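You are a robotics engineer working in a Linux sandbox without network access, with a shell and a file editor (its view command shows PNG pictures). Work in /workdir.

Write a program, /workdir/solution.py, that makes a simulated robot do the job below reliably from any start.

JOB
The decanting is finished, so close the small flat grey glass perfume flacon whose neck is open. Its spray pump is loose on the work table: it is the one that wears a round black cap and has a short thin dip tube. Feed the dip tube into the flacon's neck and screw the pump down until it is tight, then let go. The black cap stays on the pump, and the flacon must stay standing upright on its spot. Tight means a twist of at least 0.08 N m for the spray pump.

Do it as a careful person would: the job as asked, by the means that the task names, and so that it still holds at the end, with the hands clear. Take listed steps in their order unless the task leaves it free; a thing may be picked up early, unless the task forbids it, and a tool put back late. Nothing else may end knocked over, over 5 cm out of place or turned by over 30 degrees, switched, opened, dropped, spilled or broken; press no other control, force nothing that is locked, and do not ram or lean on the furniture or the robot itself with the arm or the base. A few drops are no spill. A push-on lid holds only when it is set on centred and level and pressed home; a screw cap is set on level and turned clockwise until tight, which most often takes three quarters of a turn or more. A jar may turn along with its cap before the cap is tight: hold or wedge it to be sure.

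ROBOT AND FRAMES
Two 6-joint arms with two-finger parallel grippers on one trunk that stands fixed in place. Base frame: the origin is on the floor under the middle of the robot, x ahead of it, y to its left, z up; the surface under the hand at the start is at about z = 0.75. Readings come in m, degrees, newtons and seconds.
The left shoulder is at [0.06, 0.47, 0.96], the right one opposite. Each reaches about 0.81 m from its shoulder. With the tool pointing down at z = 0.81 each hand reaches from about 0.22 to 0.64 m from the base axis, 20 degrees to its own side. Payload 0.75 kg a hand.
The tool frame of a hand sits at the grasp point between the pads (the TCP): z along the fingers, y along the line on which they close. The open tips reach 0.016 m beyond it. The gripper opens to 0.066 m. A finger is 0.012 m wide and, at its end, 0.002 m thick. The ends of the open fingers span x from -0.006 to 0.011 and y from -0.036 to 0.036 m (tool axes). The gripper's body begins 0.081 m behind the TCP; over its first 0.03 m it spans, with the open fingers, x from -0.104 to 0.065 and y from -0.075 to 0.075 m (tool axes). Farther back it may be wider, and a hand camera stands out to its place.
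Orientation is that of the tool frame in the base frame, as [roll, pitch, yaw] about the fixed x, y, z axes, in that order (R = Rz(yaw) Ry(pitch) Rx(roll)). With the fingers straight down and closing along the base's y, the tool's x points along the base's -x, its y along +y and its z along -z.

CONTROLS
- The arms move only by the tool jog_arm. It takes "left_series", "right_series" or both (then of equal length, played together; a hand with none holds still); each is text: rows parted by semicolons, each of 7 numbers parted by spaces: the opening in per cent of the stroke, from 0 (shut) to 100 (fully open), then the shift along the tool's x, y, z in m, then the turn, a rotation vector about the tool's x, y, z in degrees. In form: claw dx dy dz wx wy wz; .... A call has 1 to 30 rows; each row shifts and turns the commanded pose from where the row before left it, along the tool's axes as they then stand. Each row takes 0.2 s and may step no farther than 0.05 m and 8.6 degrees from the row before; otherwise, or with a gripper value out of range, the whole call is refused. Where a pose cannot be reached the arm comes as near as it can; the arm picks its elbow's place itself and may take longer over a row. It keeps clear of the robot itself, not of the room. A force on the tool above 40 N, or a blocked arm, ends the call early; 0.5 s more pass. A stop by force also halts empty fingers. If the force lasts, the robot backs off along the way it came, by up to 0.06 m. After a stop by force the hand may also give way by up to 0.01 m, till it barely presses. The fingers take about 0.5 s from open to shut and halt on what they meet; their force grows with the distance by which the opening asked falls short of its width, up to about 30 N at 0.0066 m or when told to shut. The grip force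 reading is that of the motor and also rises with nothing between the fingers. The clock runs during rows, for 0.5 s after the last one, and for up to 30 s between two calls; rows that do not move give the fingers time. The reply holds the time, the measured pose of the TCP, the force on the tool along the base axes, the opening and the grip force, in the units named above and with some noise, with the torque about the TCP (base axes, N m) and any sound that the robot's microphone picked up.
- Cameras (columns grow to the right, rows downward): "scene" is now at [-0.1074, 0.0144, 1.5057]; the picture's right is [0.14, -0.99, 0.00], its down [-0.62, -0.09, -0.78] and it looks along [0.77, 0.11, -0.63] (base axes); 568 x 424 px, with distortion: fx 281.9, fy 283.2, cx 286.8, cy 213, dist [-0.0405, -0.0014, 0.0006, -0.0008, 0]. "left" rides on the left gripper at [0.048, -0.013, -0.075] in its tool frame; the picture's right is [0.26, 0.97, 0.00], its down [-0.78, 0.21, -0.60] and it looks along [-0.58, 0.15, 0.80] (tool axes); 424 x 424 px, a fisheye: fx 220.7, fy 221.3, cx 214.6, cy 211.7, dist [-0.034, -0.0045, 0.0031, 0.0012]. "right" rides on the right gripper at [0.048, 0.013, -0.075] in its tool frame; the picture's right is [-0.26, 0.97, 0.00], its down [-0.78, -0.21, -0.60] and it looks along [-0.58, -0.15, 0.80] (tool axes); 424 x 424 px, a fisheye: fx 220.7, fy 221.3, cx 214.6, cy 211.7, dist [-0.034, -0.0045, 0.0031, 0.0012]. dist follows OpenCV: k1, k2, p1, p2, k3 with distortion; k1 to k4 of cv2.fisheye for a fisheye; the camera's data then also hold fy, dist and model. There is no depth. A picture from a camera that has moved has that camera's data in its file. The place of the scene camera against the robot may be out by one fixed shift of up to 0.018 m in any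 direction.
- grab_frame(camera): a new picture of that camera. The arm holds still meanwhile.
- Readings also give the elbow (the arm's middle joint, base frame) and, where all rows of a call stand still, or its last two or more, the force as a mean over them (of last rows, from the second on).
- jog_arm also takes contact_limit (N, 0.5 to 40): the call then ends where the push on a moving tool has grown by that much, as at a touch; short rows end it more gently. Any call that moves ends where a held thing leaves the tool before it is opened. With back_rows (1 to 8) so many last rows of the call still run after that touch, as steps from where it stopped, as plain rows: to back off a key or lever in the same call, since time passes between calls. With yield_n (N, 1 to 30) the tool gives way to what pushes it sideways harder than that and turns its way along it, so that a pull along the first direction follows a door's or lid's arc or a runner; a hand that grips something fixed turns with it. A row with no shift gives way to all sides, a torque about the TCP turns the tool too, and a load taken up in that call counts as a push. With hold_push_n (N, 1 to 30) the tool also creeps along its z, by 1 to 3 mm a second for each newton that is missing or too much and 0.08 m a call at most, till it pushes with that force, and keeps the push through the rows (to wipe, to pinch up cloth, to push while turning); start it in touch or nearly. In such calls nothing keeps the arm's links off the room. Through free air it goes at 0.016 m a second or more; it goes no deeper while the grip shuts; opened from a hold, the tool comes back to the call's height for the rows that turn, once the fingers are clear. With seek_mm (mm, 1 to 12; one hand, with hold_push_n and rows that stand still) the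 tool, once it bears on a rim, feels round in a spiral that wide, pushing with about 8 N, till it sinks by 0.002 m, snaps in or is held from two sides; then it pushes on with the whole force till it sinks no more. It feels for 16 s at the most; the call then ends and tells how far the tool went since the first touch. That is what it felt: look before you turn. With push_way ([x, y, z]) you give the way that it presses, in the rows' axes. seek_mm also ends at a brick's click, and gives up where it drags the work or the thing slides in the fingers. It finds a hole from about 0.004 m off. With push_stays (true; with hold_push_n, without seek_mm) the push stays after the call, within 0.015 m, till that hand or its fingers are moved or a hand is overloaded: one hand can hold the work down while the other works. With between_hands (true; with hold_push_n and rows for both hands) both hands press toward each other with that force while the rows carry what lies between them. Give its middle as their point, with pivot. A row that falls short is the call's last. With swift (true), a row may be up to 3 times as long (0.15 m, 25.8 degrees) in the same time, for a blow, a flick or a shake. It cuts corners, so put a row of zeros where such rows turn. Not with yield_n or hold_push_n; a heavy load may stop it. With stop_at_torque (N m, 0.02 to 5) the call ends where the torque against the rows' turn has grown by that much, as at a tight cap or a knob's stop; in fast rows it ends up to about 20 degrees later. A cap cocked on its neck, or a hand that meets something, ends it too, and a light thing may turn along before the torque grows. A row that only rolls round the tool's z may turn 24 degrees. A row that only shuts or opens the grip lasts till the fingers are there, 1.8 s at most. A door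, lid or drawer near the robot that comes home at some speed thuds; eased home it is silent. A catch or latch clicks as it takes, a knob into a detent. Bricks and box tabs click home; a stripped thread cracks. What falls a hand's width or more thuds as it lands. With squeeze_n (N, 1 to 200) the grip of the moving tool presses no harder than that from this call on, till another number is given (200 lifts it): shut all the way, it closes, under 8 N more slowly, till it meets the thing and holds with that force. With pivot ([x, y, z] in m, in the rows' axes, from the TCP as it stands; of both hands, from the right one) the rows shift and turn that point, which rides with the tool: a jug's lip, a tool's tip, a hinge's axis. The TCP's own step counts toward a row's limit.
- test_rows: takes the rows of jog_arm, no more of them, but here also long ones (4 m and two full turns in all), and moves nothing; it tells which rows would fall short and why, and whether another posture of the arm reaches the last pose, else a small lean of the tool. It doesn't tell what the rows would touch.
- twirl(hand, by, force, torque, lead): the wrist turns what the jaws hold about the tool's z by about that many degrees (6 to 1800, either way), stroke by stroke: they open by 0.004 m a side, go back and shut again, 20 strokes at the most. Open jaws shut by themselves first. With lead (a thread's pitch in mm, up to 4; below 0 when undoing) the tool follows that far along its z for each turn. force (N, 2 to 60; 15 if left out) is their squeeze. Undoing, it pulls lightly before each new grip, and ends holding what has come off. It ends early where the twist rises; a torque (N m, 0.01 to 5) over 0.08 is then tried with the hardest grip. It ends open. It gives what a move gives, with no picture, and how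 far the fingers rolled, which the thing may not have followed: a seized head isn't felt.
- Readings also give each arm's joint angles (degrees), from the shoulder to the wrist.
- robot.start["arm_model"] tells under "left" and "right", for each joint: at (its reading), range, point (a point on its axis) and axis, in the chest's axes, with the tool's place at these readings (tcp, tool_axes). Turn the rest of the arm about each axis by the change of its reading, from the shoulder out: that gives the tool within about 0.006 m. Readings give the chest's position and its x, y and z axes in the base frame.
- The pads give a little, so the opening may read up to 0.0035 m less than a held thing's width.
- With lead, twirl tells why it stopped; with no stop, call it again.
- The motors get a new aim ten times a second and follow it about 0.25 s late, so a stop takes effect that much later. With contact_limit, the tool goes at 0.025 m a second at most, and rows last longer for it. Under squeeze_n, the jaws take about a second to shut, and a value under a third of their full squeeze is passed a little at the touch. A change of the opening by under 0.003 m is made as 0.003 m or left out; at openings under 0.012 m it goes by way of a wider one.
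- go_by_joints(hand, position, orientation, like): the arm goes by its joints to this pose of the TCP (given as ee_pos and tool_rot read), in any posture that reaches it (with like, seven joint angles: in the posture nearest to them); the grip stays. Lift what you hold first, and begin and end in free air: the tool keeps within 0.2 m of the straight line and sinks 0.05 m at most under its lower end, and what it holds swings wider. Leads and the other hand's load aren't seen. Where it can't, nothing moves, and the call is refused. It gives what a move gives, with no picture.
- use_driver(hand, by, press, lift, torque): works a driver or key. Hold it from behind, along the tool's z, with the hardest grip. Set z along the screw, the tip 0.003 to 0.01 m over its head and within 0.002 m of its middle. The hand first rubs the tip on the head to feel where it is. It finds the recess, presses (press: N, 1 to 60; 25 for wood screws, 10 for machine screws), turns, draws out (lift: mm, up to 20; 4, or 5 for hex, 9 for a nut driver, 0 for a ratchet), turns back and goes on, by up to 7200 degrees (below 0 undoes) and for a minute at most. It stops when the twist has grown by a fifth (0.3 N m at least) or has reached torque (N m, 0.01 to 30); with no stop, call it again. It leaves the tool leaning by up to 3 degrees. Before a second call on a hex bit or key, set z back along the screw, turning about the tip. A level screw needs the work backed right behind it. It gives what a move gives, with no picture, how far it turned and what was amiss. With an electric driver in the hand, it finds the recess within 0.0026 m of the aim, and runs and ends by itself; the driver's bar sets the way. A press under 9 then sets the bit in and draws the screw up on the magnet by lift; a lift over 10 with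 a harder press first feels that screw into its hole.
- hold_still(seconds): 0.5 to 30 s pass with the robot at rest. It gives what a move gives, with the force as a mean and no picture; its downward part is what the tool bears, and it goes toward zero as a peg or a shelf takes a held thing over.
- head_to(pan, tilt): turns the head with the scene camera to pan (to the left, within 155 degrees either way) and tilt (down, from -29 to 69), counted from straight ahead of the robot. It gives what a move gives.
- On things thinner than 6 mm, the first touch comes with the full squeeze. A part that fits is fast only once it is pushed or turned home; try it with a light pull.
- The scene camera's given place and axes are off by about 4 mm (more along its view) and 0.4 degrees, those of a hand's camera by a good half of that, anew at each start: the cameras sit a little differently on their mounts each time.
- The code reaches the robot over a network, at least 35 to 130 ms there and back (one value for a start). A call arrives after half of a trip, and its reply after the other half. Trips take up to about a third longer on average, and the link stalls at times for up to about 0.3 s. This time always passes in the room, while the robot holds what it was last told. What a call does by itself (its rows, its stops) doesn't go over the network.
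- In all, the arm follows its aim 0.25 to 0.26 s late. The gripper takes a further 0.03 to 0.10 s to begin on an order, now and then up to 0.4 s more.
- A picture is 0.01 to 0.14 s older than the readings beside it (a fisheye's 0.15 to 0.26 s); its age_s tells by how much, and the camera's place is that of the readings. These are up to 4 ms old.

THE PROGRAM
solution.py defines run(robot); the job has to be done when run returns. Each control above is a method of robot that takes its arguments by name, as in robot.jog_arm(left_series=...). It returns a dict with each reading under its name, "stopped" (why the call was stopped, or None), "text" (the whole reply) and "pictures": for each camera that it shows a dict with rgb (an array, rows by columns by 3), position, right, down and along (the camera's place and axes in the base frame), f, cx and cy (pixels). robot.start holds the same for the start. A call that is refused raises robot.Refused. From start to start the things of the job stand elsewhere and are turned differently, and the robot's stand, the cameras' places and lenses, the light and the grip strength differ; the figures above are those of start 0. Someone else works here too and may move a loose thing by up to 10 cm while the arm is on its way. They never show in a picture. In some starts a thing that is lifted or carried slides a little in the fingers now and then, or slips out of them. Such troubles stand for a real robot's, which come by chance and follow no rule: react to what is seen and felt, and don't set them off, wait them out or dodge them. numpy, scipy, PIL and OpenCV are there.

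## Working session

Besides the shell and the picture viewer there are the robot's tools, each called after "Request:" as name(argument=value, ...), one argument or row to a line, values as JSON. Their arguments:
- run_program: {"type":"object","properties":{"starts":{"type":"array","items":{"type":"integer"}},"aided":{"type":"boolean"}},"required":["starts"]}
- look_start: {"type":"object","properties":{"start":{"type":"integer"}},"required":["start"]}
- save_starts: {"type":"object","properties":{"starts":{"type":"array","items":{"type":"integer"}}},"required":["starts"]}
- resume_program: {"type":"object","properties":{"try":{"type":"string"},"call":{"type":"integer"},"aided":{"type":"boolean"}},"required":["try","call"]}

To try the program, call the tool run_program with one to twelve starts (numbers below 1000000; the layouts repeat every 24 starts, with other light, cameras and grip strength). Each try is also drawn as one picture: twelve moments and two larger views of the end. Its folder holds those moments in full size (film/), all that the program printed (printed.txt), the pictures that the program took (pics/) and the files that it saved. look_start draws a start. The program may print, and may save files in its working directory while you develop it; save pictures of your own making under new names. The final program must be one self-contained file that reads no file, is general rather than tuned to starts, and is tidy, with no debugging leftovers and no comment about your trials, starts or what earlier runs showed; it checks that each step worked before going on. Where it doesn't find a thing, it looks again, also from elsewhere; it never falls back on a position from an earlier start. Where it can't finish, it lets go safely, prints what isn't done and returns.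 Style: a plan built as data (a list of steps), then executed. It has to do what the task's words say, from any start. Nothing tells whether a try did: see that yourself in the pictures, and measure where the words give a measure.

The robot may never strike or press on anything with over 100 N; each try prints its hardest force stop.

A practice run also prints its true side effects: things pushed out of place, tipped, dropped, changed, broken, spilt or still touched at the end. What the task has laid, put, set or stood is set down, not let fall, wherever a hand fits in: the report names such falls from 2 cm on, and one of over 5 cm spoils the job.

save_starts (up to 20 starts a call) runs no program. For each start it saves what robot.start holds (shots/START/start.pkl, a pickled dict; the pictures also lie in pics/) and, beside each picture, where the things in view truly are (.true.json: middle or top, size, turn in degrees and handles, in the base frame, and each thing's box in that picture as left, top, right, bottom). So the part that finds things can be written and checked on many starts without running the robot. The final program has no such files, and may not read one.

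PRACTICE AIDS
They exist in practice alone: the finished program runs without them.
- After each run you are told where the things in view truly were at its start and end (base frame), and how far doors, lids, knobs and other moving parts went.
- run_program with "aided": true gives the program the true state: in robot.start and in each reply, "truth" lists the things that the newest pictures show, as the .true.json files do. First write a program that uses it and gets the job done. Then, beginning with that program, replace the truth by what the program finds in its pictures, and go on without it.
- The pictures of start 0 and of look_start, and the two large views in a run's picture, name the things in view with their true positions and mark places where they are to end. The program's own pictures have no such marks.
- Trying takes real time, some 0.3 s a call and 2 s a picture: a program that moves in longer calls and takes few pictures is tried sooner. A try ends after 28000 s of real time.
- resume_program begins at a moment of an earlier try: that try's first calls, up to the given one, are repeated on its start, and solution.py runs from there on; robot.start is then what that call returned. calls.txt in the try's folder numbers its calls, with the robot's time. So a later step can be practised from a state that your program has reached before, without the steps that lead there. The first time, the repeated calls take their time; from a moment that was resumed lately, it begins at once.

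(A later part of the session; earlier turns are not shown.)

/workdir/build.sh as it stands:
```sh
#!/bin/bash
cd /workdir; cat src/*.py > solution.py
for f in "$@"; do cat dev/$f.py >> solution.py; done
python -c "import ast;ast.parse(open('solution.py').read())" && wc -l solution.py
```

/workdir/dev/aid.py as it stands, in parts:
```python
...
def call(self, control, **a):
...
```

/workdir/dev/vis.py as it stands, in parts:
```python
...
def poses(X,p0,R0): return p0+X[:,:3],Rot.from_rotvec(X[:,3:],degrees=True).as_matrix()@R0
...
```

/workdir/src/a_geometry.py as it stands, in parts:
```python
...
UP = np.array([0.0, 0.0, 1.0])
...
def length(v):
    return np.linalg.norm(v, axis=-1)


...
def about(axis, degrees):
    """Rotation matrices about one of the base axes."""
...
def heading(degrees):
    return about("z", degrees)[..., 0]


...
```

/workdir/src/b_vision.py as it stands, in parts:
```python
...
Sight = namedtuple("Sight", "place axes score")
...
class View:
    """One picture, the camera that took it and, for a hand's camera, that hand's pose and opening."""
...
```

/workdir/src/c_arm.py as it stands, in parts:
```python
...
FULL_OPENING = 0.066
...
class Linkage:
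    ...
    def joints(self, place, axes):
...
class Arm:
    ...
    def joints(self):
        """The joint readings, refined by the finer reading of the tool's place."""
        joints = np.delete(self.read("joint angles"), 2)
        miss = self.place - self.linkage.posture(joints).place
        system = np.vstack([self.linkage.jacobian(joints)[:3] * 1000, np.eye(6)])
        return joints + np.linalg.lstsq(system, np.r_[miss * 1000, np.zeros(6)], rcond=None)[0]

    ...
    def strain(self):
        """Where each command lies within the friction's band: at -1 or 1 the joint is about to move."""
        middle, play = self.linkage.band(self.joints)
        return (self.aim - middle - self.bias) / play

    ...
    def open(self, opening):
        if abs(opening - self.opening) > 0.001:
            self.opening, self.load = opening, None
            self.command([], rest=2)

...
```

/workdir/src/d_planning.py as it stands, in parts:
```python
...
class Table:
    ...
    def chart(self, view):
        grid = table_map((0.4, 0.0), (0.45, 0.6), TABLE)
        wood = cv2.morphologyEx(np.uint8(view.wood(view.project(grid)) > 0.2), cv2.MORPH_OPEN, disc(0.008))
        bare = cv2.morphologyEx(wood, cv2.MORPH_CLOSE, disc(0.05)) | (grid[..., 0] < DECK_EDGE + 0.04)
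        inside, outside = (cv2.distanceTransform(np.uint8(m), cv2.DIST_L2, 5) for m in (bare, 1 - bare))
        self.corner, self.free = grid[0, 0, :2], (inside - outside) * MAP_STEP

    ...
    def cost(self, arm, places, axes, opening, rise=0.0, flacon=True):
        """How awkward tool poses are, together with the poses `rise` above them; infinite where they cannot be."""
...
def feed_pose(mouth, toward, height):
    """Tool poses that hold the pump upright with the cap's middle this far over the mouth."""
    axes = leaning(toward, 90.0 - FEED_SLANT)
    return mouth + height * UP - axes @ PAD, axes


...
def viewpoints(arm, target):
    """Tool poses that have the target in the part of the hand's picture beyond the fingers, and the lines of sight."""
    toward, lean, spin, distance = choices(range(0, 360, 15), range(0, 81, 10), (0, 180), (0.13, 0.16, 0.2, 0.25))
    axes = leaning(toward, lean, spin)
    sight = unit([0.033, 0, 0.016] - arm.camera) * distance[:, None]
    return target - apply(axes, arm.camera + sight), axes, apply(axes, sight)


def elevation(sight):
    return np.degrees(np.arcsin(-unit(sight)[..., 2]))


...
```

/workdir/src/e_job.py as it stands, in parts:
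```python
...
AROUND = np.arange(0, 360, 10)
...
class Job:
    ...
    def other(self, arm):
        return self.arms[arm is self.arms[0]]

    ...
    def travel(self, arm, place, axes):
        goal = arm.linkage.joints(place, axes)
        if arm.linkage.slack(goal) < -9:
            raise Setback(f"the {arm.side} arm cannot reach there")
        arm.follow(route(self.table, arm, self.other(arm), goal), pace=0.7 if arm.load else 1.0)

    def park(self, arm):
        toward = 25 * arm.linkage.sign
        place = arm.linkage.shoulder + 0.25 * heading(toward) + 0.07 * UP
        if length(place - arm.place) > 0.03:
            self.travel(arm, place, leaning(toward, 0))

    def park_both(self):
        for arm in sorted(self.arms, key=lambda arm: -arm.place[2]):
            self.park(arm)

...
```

```bash
cd /workdir; python t_sum.py 030 | cut -c1-220
```

```text
48  L0  NO  369 543s | all 106mm  153° t90 | feed 104mm  155° t90 probes 1 3 | screw  0mm    0° t0 []  0 capz 761
         setback: the neck or the tube is out of sight
         setback: the neck or the tube is out of sight
         setback: the flacon is not where it was seen
         setback: the neck or the tube is out of sight
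         setback: the neck or the tube is out of sight
         setback: the flacon is not to be seen on the table
         setback: the flacon is not to be seen on the table
         setback: the flacon is not to be seen on the table
         setback: the flacon is not to be seen on the table
         setback: the flacon is not to be seen on the table
49  L1  OK  238 312s | all 15mm  -12° t2 | feed  5mm   -2° t2 probes 1 2 | screw 13mm  -10° t0 [('r', '150', 0)] ('572', 'False') 6 capz 809
50  L2  NO  337 487s | all 195mm  -46° t99 | feed 195mm  -46° t99 probes 1 8 | screw  0mm    0° t0 []  0 capz 777
         setback: the neck or the tube is out of sight
         setback: the neck or the tube is out of sight
         setback: the flacon is not to be seen on the table
         setback: the flacon is not to be seen on the table
         setback: the flacon is not to be seen on the table
         setback: the flacon is not to be seen on the table
         setback: the flacon is not to be seen on the table
         setback: the flacon is not to be seen on the table
         setback: the flacon is not to be seen on the table
         setback: the left arm was stopped: stopped in row 27 (left hand): the force on the tool passed its limit at 40 N (the readings are
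51  L3  NO  309 547s | all  4mm    2° t11 | feed  4mm    1° t11 probes 1 6 | screw  0mm    0° t0 []  0 capz 764
         setback: there is no room or reach to take the pump
         setback: the left arm was stopped: stopped in row 12 (left hand): the held thing left the tool; the commanded pose is now the meas
         setback: the neck or the tube is out of sight
         setback: the neck or the tube is out of sight
         setback: the pump is not where it was seen
         setback: the pump is not to be seen on the table
         setback: the pump is not where it was seen
         setback: the pump is not to be seen on the table
         setback: the pump is not to be seen on the table
         setback: the pump is not where it was seen
52  L4  NO  136 162s | all 139mm  153° t90 | feed 139mm  153° t90 probes 1 3 | screw  0mm    0° t0 []  0 capz 761
         setback: the neck or the tube is out of sight
         setback: there is no room or reach to look at the table
         setback: there is no room or reach to look at the table
         setback: there is no room or reach to look at the table
         setback: there is no room or reach to look at the table
         setback: there is no room or reach to look at the table
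         setback: there is no room or reach to look at the table
         setback: there is no room or reach to look at the table
         setback: there is no room or reach to look at the table
         setback: there is no room or reach to look at the table
         setback: the pump is not where it was seen
53  L5  NO  273 434s | all 189mm  157° t90 | feed 189mm  157° t90 probes 1 3 | screw  0mm    0° t0 []  0 capz 761
         setback: the neck or the tube is out of sight
         setback: the flacon is not to be seen on the table
         setback: the flacon is not to be seen on the table
         setback: the flacon is not to be seen on the table
         setback: the flacon is not to be seen on the table
         setback: the flacon is not to be seen on the table
         setback: the flacon is not to be seen on the table
         setback: the flacon is not to be seen on the table
         setback: the flacon is not to be seen on the table
         setback: the flacon is not to be seen on the table
         setback: the pump is not where it was seen
54  L6  OK  425 539s | all  7mm  -51° t1 | feed  4mm    0° t1 probes 1 11 | screw  4mm  -51° t0 [('l', '120', 20)] ('488', 'False') 5 capz 809
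         setback: the neck or the tube is out of sight
         setback: the neck or the tube is out of sight
         setback: the neck or the tube is out of sight
55  L7  NO  880 1211s | all 27mm   -8° t90 | feed 27mm   -8° t90 probes 12 19 | screw  0mm    0° t0 []  0 capz 760
         setback: the pump does not go down into the neck
         setback: the neck or the tube is out of sight
         setback: the flacon is not where it was seen
         setback: the pump does not go down into the neck
         setback: the flacon is not where it was seen
         setback: the flacon is not where it was seen
         setback: the neck or the tube is out of sight
         setback: the neck or the tube is out of sight
         Traceback (most recent call last):
```

```bash
cd /workdir && for s in 52 53; do echo "#### $s"; awk '/^sink the pump/{f=1} f{print} /^find the flacon/{if(f)c++} c&&/scene/{exit}' runs/030_start$s/debug.txt | cut -c1-170; done
```

```text
#### 52
sink the pump onto the neck
== call 102 t 126.9
  [103 t=127] left C[442  63 832] y-113 t2 F[443  61 776] y131 t0 P[443  63 807] y-113 t2
      flacon 0.58 moved [0.9 2.9 1.5] err [ 1.2 -1.7 -8.2] ax [-0.02  0.02  1.  ] yaw -2
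      pump 0.65 moved [-0.2 -0.6 -1.6] err [-1.3 -2.7 -4.6] ax [-0.07 -0.01 -1.  ] 
      pump 0.63 moved [-0.2 -0.6 -1.6] err [-1.3 -2.7 -4.6] ax [-0.07 -0.01 -1.  ] 
  [104 t=127] right C[442  63 832] y-113 t2 F[443  61 776] y131 t0 P[443  63 807] y-113 t2
      flacon 1.00 moved [-0.5  0.4  0.7] err [-6.1  1.5 -9.4] ax [-0.07 -0.12  0.99] yaw 9
      pump 0.98 moved [ 1.2  0.  -0.3] err [-9.1  1.  -7.4] ax [ 0.12  0.01 -0.99] 
    sight_mouth way [  0.8  -0.4 -32.1] tube [ 0.025  0.004 -1.   ] TRUE [  1.  -2. -30.] [ 0.04  0.   -1.  ] t2 ERR [-0.2  1.6 -2.1]
    move left to [432.5  62.8 826.9] miss [-0.5 -0.7 -0.3] F [-7.  9.  5.] call 105
    lower False by 11.7 [432.7  62.4 814.9] [ 1. -4.  4.] call 111
    lower True by 3.0 [434.   61.7 811.9] [ 4. -7.  7.] call 115
  [116 t=138] left C[443  62 811] y-114 t2 F[444  62 776] y131 t1
      flacon 0.59 moved [0.1 1.3 0. ] err [ 0.2 -1.5 -8.2] ax [-0.02  0.01  1.  ] yaw -3
      pump 0.50 moved [-0.1  0.1 -1.2] err [-0.5 -2.7 -4.2] ax [-0.07 -0.02 -1.  ] 
      pump 0.47 moved [-0.2 -0.9 -1.1] err [-0.5 -3.6 -4.2] ax [-0.07 -0.04 -1.  ] 
  [117 t=138] right C[443  62 811] y-114 t2 F[444  62 776] y131 t1
      flacon 0.89 moved [0.6 0.1 0.1] err [-6.5  0.6 -9.3] ax [-0.05 -0.12  0.99] yaw 9
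      pump 0.53 moved [1.8 0.4 0.4] err [-6.5  0.8 -7.1] ax [ 0.09  0.   -1.  ] 
setback: the neck or the tube is out of sight
raise the hands
== call 117 t 138.1
    move left to [434.   61.7 885. ] miss [-1.   1.3 -3.8] F [  2.  -1. -11.] call 118
find the flacon
== call 118 t 140.2
  [122 t=151] scene C[ 288  367 1025] y-124 t55 F[ 263  380 1005] y101 t55
#### 53
sink the pump onto the neck
== call 102 t 135.1
  [103 t=135] left C[ 418 -122  836] y-96 t1 F[ 419 -123  776] y-173 t0 P[ 418 -123  811] y-96 t1
      flacon 0.96 moved [ 0.1  1.4 -0.9] err [-8.9 -3.3  0. ] ax [-0.01  0.06  1.  ] yaw -1
      pump 0.77 moved [-0.1 -0.3  0.3] err [  5.4 -10.   -4.7] ax [-0.09  0.01 -1.  ] 
      pump 0.77 moved [-0.1 -0.3  0.3] err [  5.4 -10.   -4.7] ax [-0.09  0.01 -1.  ] 
  [104 t=135] right C[ 418 -122  836] y-96 t1 F[ 419 -123  776] y-173 t0 P[ 418 -122  811] y-96 t1
      flacon 0.92 moved [-0.5 -0.  -0. ] err [ -8.4  -0.5 -13.9] ax [-0.03 -0.03  1.  ] yaw -0
      pump 0.82 moved [ 1.8 -1.1 -1.8] err [ -8.3  14.5 -24.2] ax [-0.01 -0.22 -0.98] 
    sight_mouth way [ -0.8   1.6 -34.2] tube [-0.046  0.045 -0.998] TRUE [  1.  -1. -34.] [ 0.  0. -1.] t1 ERR [-1.8  2.6 -0.2]
    move left to [ 410.3 -120.7  832.4] miss [-0.4 -0.5 -0.2] F [-4. 10.  4.] call 107
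    lower False by 10.0 [ 409.  -119.9  822.2] [ 2. -4.  3.] call 113
    lower True by 7.6 [ 409.8 -120.7  814.6] [ 6. -7.  7.] call 124
  [125 t=157] left C[ 418 -121  811] y-99 t0 F[ 418 -122  776] y-174 t0
      flacon 0.74 moved [ 0.   1.2 -2. ] err [-7.8 -3.1 -2. ] ax [-0.01  0.06  1.  ] yaw -0
      pump 0.46 moved [-0.1 -0.5  0.8] err [  5.1 -10.6  -5.3] ax [-0.08  0.02 -1.  ] 
      pump 0.46 moved [-0.1 -0.5  0.8] err [  5.1 -10.6  -5.3] ax [-0.08  0.02 -1.  ] 
  [126 t=157] right C[ 418 -121  811] y-99 t0 F[ 418 -122  776] y-174 t0
      flacon 0.76 moved [0.1 1.3 1.4] err [ -7.3  -0.2 -12.5] ax [-0.03 -0.03  1.  ] yaw -1
      pump 0.44 moved [ 1.5 -1.1 -1.4] err [ -6.9  13.4 -26.4] ax [-0.02 -0.2  -0.98] 
setback: the neck or the tube is out of sight
raise the hands
== call 126 t 157.0
    move left to [ 409.8 -120.7  885. ] miss [-3.8 -0.4 -5.1] F [  0.  -1. -10.] call 127
    move right to [ 412.4 -199.9  885. ] miss [-0.2  0.   0.2] F [-1. -0. -9.] call 128
find the flacon
== call 128 t 161.3
  [132 t=174] scene C[ 285  374 1023] y-101 t54 F[ 259  386 1003] y-151 t54
```

```bash
cd /workdir && cat > t_g.sh <<'E'
#!/bin/bash
# t_g.sh dir from_line to_line : condensed debug
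sed -n "$2,$3p" runs/$1/debug.txt | grep -vE "^    (move|relax)|^      (pump|flacon|closed) |^==|search flacon 0.[012]" | sed -E 's/ P\[[^]]*\] y-?[0-9]+ t[0-9]+//; s/ +/ /g; s/strain.*//' | cut -c1-${4:-150}
E
chmod +x t_g.sh; grep -n "^hold the pump\|^setback" runs/030_start55/debug.txt | cut -c1-60 | paste - -; ./t_g.sh 030_start55 60 330 | head -120
```

```text
81:hold the pump over the neck	157:setback: the pump does not go down into the neck
168:hold the pump over the neck	275:setback: the neck or the tube is out of sight
338:hold the pump over the neck	345:setback: the flacon is not where it was seen
367:hold the pump over the neck	461:setback: the pump does not go down into the neck
522:hold the pump over the neck	529:setback: the flacon is not where it was seen
551:hold the pump over the neck	558:setback: the flacon is not where it was seen
618:hold the pump over the neck	639:setback: the neck or the tube is out of sight
662:hold the pump over the neck	692:setback: the neck or the tube is out of sight
 search pump 1.11/0.56 [460.4 -0.9 762.7] az 84
 plan_feed_grip (np.float64(0.0), 'right')
 [66 t=98] right C[455 -4 760] y178 t90 F[ 559 -114 776] y-80 t0
 [70 t=102] right C[455 -4 760] y178 t90 F[ 559 -114 776] y-80 t0
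 lower True by 7.6 [462.6 -11.8 773.4] [-8. -8. 6.] call 82
 [84 t=116] right C[455 -4 760] y178 t90 F[ 559 -114 776] y-80 t0
 shut ('right', 0.0202, array([ 0.4618, -0.0109, 0.7744]), array([4. , 3.3, 0.7]))
 [87 t=119] right C[456 -5 834] y177 t89 F[ 559 -114 776] y-80 t0
hold the pump over the neck
 plan_feed (np.int64(80), array([ 0.485, -0.056, 0.823]), array([ 0.75, -0.43, -0.5 ]), array([ 0.43, -0.25, 0.87]))
 [92 t=137] left C[ 530 -148 868] y-20 t4 F[ 559 -114 776] y-80 t0
 seek flacon 0.99 moved [ 13.7 -21. -4.3] err [ 5.9 -11.5 -4.3] ax [-0.07 -0.01 1. ]
 [93 t=137] right C[ 530 -148 868] y-20 t4 F[ 559 -114 776] y-80 t0
 seek flacon 0.77 moved [28.3 -7. 5. ] err [20.4 2.6 5. ] ax [-0.06 0. 1. ]
 [95 t=139] right C[ 565 -108 864] y-20 t3 F[ 559 -114 776] y-80 t0
 [96 t=139] left C[ 565 -108 864] y-20 t3 F[ 559 -114 776] y-80 t0
 seek pump 1.21 moved [ 8.1 -0.9 -1.8] err [15.2 -9.9 -7.3] ax [-0.13 0.11 -0.98]
aim the tube at the mouth
 [97 t=139] right C[ 565 -108 864] y-20 t3 F[ 559 -114 776] y-80 t0
 [98 t=139] left C[ 565 -108 864] y-20 t3 F[ 559 -114 776] y-80 t0
 sight_mouth way [-10.4 -16.6 -57.4] tube [-0.011 -0.072 -0.997] TRUE [ -6. -6. -62.] [ 0. 0.08 -1. ] t3 ERR [ -4.4 -10.6 4.6]
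 [103 t=144] right C[ 553 -122 864] y-20 t8 F[ 559 -114 776] y-80 t0
 [104 t=144] left C[ 553 -122 864] y-20 t8 F[ 559 -114 776] y-80 t0
 sight_mouth way [ 2.8 -1.8 -60.2] tube [ 0.007 0.032 -0.999] TRUE [ 6. 8. -62.] [ 0.04 0.12 -0.99] t8 ERR [-3.2 -9.8 1.8]
 [106 t=146] right C[ 555 -126 860] y-20 t8 F[ 559 -114 776] y-80 t0
 [107 t=146] left C[ 555 -126 860] y-20 t8 F[ 559 -114 776] y-80 t0
 sight_mouth way [ 2.3 0.9 -57. ] tube [ 0.009 0.036 -0.999] TRUE [ 4. 12. -58.] [ 0.04 0.16 -0.99] t8 ERR [ -1.7 -11.1 1. ]
feed the tube into the neck
 [108 t=146] right C[ 555 -126 860] y-20 t8 F[ 559 -114 776] y-80 t0
 [109 t=146] left C[ 555 -126 860] y-20 t8 F[ 559 -114 776] y-80 t0
 sight_mouth way [ 2.3 0.9 -57. ] tube [ 0.012 0.041 -0.999] TRUE [ 4. 12. -58.] [ 0.04 0.16 -0.99] t8 ERR [ -1.7 -11.1 1. ]
 lower True by 15.1 [ 567.7 -145. 850.5] [10. 2. 9.] call 128
 lower True by 15.1 [ 568.8 -146.3 850.6] [-1. -0. 6.] call 147
 lower True by 14.9 [ 567.8 -145.7 850.6] [7. 2. 8.] call 167
 lower True by 14.9 [ 565.8 -144.3 850.4] [7. 1. 8.] call 184
 lower True by 13.3 [ 566.9 -147.2 851.2] [-15. -4. 7.] call 198
 [200 t=243] right C[ 555 -130 855] y-20 t9 F[ 559 -113 776] y-79 t0
 [201 t=243] left C[ 555 -130 855] y-20 t9 F[ 559 -113 776] y-79 t0
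 sight_mouth way [ 2.9 6.8 -54.5] tube [-0.002 0.048 -0.999] TRUE [ 4. 17. -53.] [ 0.04 0.16 -0.99] t9 ERR [ -1.1 -10.2 -1.5]
 lower True by 12.1 [ 571.5 -142.5 850.8] [-5. -0. 11.] call 215
setback: the pump does not go down into the neck
raise the hands
find the flacon
 [222 t=277] scene C[ 287 -375 1022] y-72 t60 F[ 558 -112 776] y-80 t0
 [224 t=284] left C[ 287 -376 1022] y-72 t60 F[ 558 -112 776] y-80 t0
 search flacon 0.56/0.14 [ 565.7 -117.1 794.8] az 101
hold the pump over the neck
 plan_feed (np.int64(350), array([0.545, 0.045, 0.853]), array([ 0.24, -0.91, -0.34]), array([ 0.09, -0.33, 0.94]))
 [228 t=302] left C[515 -96 885] y-114 t11 F[ 558 -112 776] y-80 t0
 seek flacon 1.16 moved [-11.9 -21.2 -12.5] err [ -4.2 -26.4 -12.5] ax [ 0.05 -0.02 1. ]
 [229 t=302] right C[515 -96 885] y-114 t11 F[ 558 -112 776] y-80 t0
 seek flacon 0.63 moved [ -7.2 0.4 -19.9] err [ 0.6 -4.8 -19.9] ax [-0.02 0.01 1. ]
 [231 t=304] right C[ 558 -105 858] y-114 t11 F[ 558 -112 776] y-80 t0
 [232 t=304] left C[ 558 -105 859] y-114 t11 F[ 558 -112 776] y-80 t0
 seek pump 1.09 moved [ 1.1 -6.4 -10. ] err [ -1.4 -40.2 -17.3] ax [ 0.11 0.12 -0.99]
aim the tube at the mouth
 [233 t=304] right C[ 558 -105 859] y-114 t11 F[ 558 -112 776] y-80 t0
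 [234 t=304] left C[ 558 -105 859] y-114 t11 F[ 558 -112 776] y-80 t0
 sight_mouth way [ -0.1 1.5 -55.8] tube [ 0.149 -0.024 -0.988] TRUE [ 0. -7. -57.] [ 0.16 -0.08 -0.98] t11 ERR [-0.1 8.5 1.2]
 [238 t=309] right C[ 557 -106 858] y-114 t4 F[ 558 -112 776] y-80 t0
 [239 t=309] left C[ 558 -106 858] y-114 t4 F[ 558 -112 776] y-80 t0
 sight_mouth way [ 1. 3.8 -53.1] tube [-0.008 0.002 -1. ] TRUE [ 0. -6. -56.] [ 0. -0.08 -1. ] t4 ERR [1. 9.8 2.9]
 [242 t=311] right C[ 559 -104 861] y-114 t5 F[ 558 -112 776] y-80 t0
 [243 t=311] left C[ 559 -104 860] y-114 t5 F[ 558 -112 776] y-80 t0
 sight_mouth way [ -1. 0.1 -56.1] tube [-0.01 -0.03 -1. ] TRUE [ -1. -8. -58.] [ 0. -0.08 -1. ] t5 ERR [-0. 8.1 1.9]
feed the tube into the neck
 [244 t=311] right C[ 559 -104 860] y-114 t5 F[ 558 -112 776] y-80 t0
 [245 t=311] left C[ 559 -104 860] y-114 t5 F[ 558 -112 776] y-80 t0
 sight_mouth way [ -1.2 0.4 -55.9] tube [-0.014 -0.03 -0.999] TRUE [ -1. -8. -58.] [ 0. -0.08 -1. ] t5 ERR [-0.2 8.4 2.1]
 lower True by 15.1 [ 546.9 -105.4 837.6] [10. 12. 8.] call 262
 lower True by 16.1 [ 546.6 -105.6 837.7] [-3. -1. 8.] call 277
 lower True by 16.4 [ 545.5 -105.9 837.4] [4. 9. 9.] call 300
 lower True by 15.6 [ 547.5 -106.4 837.7] [-8. -9. 8.] call 319
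 lower True by 16.3 [ 546.3 -102.5 837.3] [-2. -4. 8.] call 336
 [338 t=410] right C[558 -98 855] y-114 t5 F[ 558 -114 776] y-80 t0
 [339 t=410] left C[558 -98 855] y-114 t5 F[ 558 -114 776] y-80 t0
 sight_mouth way [ -1.1 -8.7 -49.3] tube [-0.024 -0.079 -0.997] TRUE [ 0. -16. -53.] [ 0. -0.08 -1. ] t5 ERR [-1.1 7.3 3.7]
 lower False by 16.7 [ 544.7 -107.8 837.5] [4. 6. 6.] call 354
sink the pump onto the neck
 [355 t=426] right C[ 557 -104 841] y-114 t5 F[ 557 -115 776] y-79 t0
 [356 t=426] left C[ 557 -104 841] y-114 t5 F[ 557 -115 776] y-79 t0
 sight_mouth way [ -0.1 -5.2 -36.1] tube [-0.013 -0.058 -0.998] TRUE [ 0. -11. -39.] [ 0. -0.08 -1. ] t5 ERR [-0.1 5.8 2.9]
 lower True by 1.4 [ 549.9 -109.8 833.2] [ 2. -0. 19.] call 364
 lower True by 0.9 [ 547.4 -110.8 832.9] [ 6. 9. 20.] call 372
 lower True by 0.3 [ 548.6 -110.5 832.7] [-1. 1. 17.] call 380
 lower True by 0.6 [ 547.8 -110.2 831.7] [ 5. 5. 15.] call 388
 lower False by 18.1 [ 541.5 -116.1 813.5] [2. 0. 5.] call 397
 lower True by 7.8 [ 541.3 -115.2 805.7] [1. 2. 8.] call 404
 [405 t=481] right C[ 560 -111 813] y-108 t50 F[ 547 -117 777] y-88 t42
 [406 t=481] left C[ 560 -111 813] y-108 t50 F[ 547 -117 777] y-88 t42
setback: the neck or the tube is out of sight
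raise the hands
find the flacon
 [412 t=496] scene C[ 292 -371 1018] y-60 t110 F[ 532 -118 761] y-88 t90
 search flacon 0.46/0.17 [ 525.1 -109.3 801.9] az 96
 [414 t=503] left C[ 291 -371 1018] y-60 t110 F[ 532 -118 761] y-88 t90
 [416 t=507] left C[ 291 -371 1018] y-60 t110 F[ 532 -118 761] y-88 t90
 [418 t=510] left C[ 291 -372 1018] y-60 t110 F[ 532 -118 761] y-88 t90
 [420 t=513] left C[ 291 -372 1018] y-60 t110 F[ 532 -118 761] y-88 t90
 [422 t=516] left C[ 290 -372 1018] y-60 t110 F[ 532 -118 761] y-88 t90
 [424 t=519] left C[ 290 -372 1018] y-60 t110 F[ 532 -118 761] y-88 t90
 search flacon 0.34/0.01 [ 538.6 -105. 807.3] az 14
 [426 t=522] left C[ 290 -372 1019] y-60 t110 F[ 532 -118 761] y-88 t90
 search flacon 0.40/0.25 [ 549.9 -107.9 806.8] az 179
 [428 t=525] left C[ 290 -372 1019] y-60 t110 F[ 532 -118 761] y-88 t90
 search flacon 0.41/0.31 [ 528.2 -117.3 798.5] az 96
lay the pump within reach
 [432 t=541] right C[453 -6 839] y117 t143 F[ 532 -118 761] y-88 t90
 lower True by 11.0 [451.6 -0.5 776.9] [-0. 1. 8.] call 441
 [446 t=556] right C[471 7 760] y107 t90 F[ 532 -118 761] y-88 t90
 search pump 1.25/0.14 [460.6 13.5 757.7] az 16
 plan_feed_grip (np.float64(0.0), 'right')
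take the pump to feed it
 plan_feed_grip (np.float64(0.0), 'right')
 [449 t=560] right C[471 7 760] y107 t90 F[ 532 -118 761] y-88 t90
 search pump 1.30/0.66 [461.1 13.1 757.5] az 16
 plan_feed_grip (np.float64(0.0), 'right')
 [454 t=567] right C[471 7 760] y107 t90 F[ 532 -118 761] y-88 t90
 [460 t=572] right C[471 7 760] y107 t90 F[ 532 -118 761] y-88 t90
 lower True by 10.1 [459.1 8.7 765.1] [2. 5. 8.] call 472
```

```bash
cd /workdir && python t_fits.py 030_start55:92,93,95,96,106,107,228,229,231,232,244,245 0.075
```

```text
(no output)
```

View /workdir/m.png

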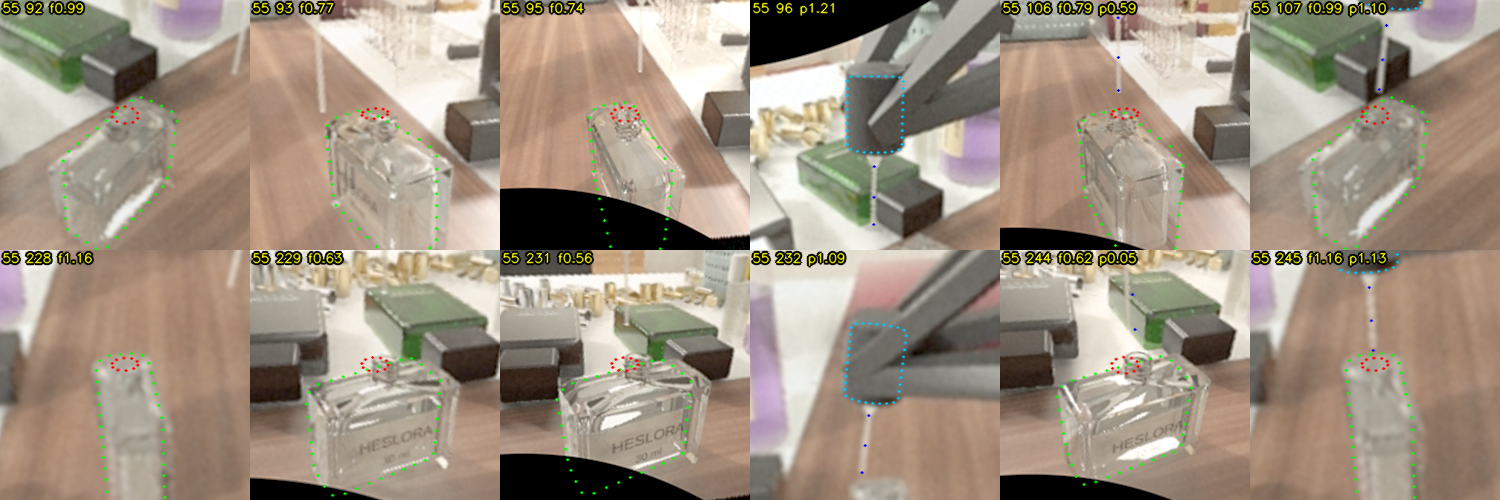

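```bash
cd /workdir && cat > dev/collect.py <<'E'


import pickle
def run(robot):
    job = Job(robot); out = []; rng = np.random.default_rng(int(abs(robot.start['left_ee_pos'][0]) * 1e4 + 1e3 * np.mean(robot.start['pictures']['scene']['rgb'])))
    job.park_both(); job.link.call('head_to', pan=0, tilt=52); r = robot.grab_frame(camera='scene'); job.table.chart(View(r['pictures']['scene']))
    F = [t for t in r['truth'] + robot.start['truth'] if t['name'] == 'small perfume flacon'][0]
    job.table.flacon = Sight(np.array(F['centre']) + 0.026 * UP, about('z', F['yaw']), 1); mouth = job.mouth
    for arm in job.arms:
        job.park(job.other(arm)); poses = []
        places, axes, sights = viewpoints(arm, mouth)
        ok = np.isfinite(job.table.cost(arm, places, axes, FULL_OPENING)) & (job.table.cost(arm, places, axes, FULL_OPENING) < 4) & (length(sights) < 0.17) & (elevation(sights) > 15) & (elevation(sights) < 62)
        idx = np.flatnonzero(ok)
        for k in rng.choice(idx, min(8, len(idx)), replace=False): poses.append(('watch', places[k], axes[k]))
        good = AROUND[np.maximum(job.table.cost(arm, *feed_pose(mouth, AROUND, 0.03), 0, 0.05, flacon=False), 0) < 6]
        for t in rng.choice(good, min(5, len(good)), replace=False):
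            back, h = [(0, 0.06), (0, 0.035), (0.05, 0.072), (0.02, 0.06)][rng.integers(4)]
            poses.append(('feed', *feed_pose(mouth - back * heading(t), t, h + (0.012 if h < 0.05 else 0))))
        poses.sort(key=lambda p: arm.linkage.joints(p[1], p[2])[3])
        for kind, place, ax in poses:
            try: job.travel(arm, place, ax)
            except Setback: continue
            r = job.link.call('grab_frame', camera=arm.side); p = r['pictures'][arm.side]
            p.update(kind=kind, cam=arm.side, hand=(arm.place, arm.axes, 0.066), things=r['truth'], joints=arm.joints); out.append(p)
    pickle.dump(out, open('views.pkl', 'wb')); print(len(out))
E
./build.sh collect
```

```text
1491 solution.py
```

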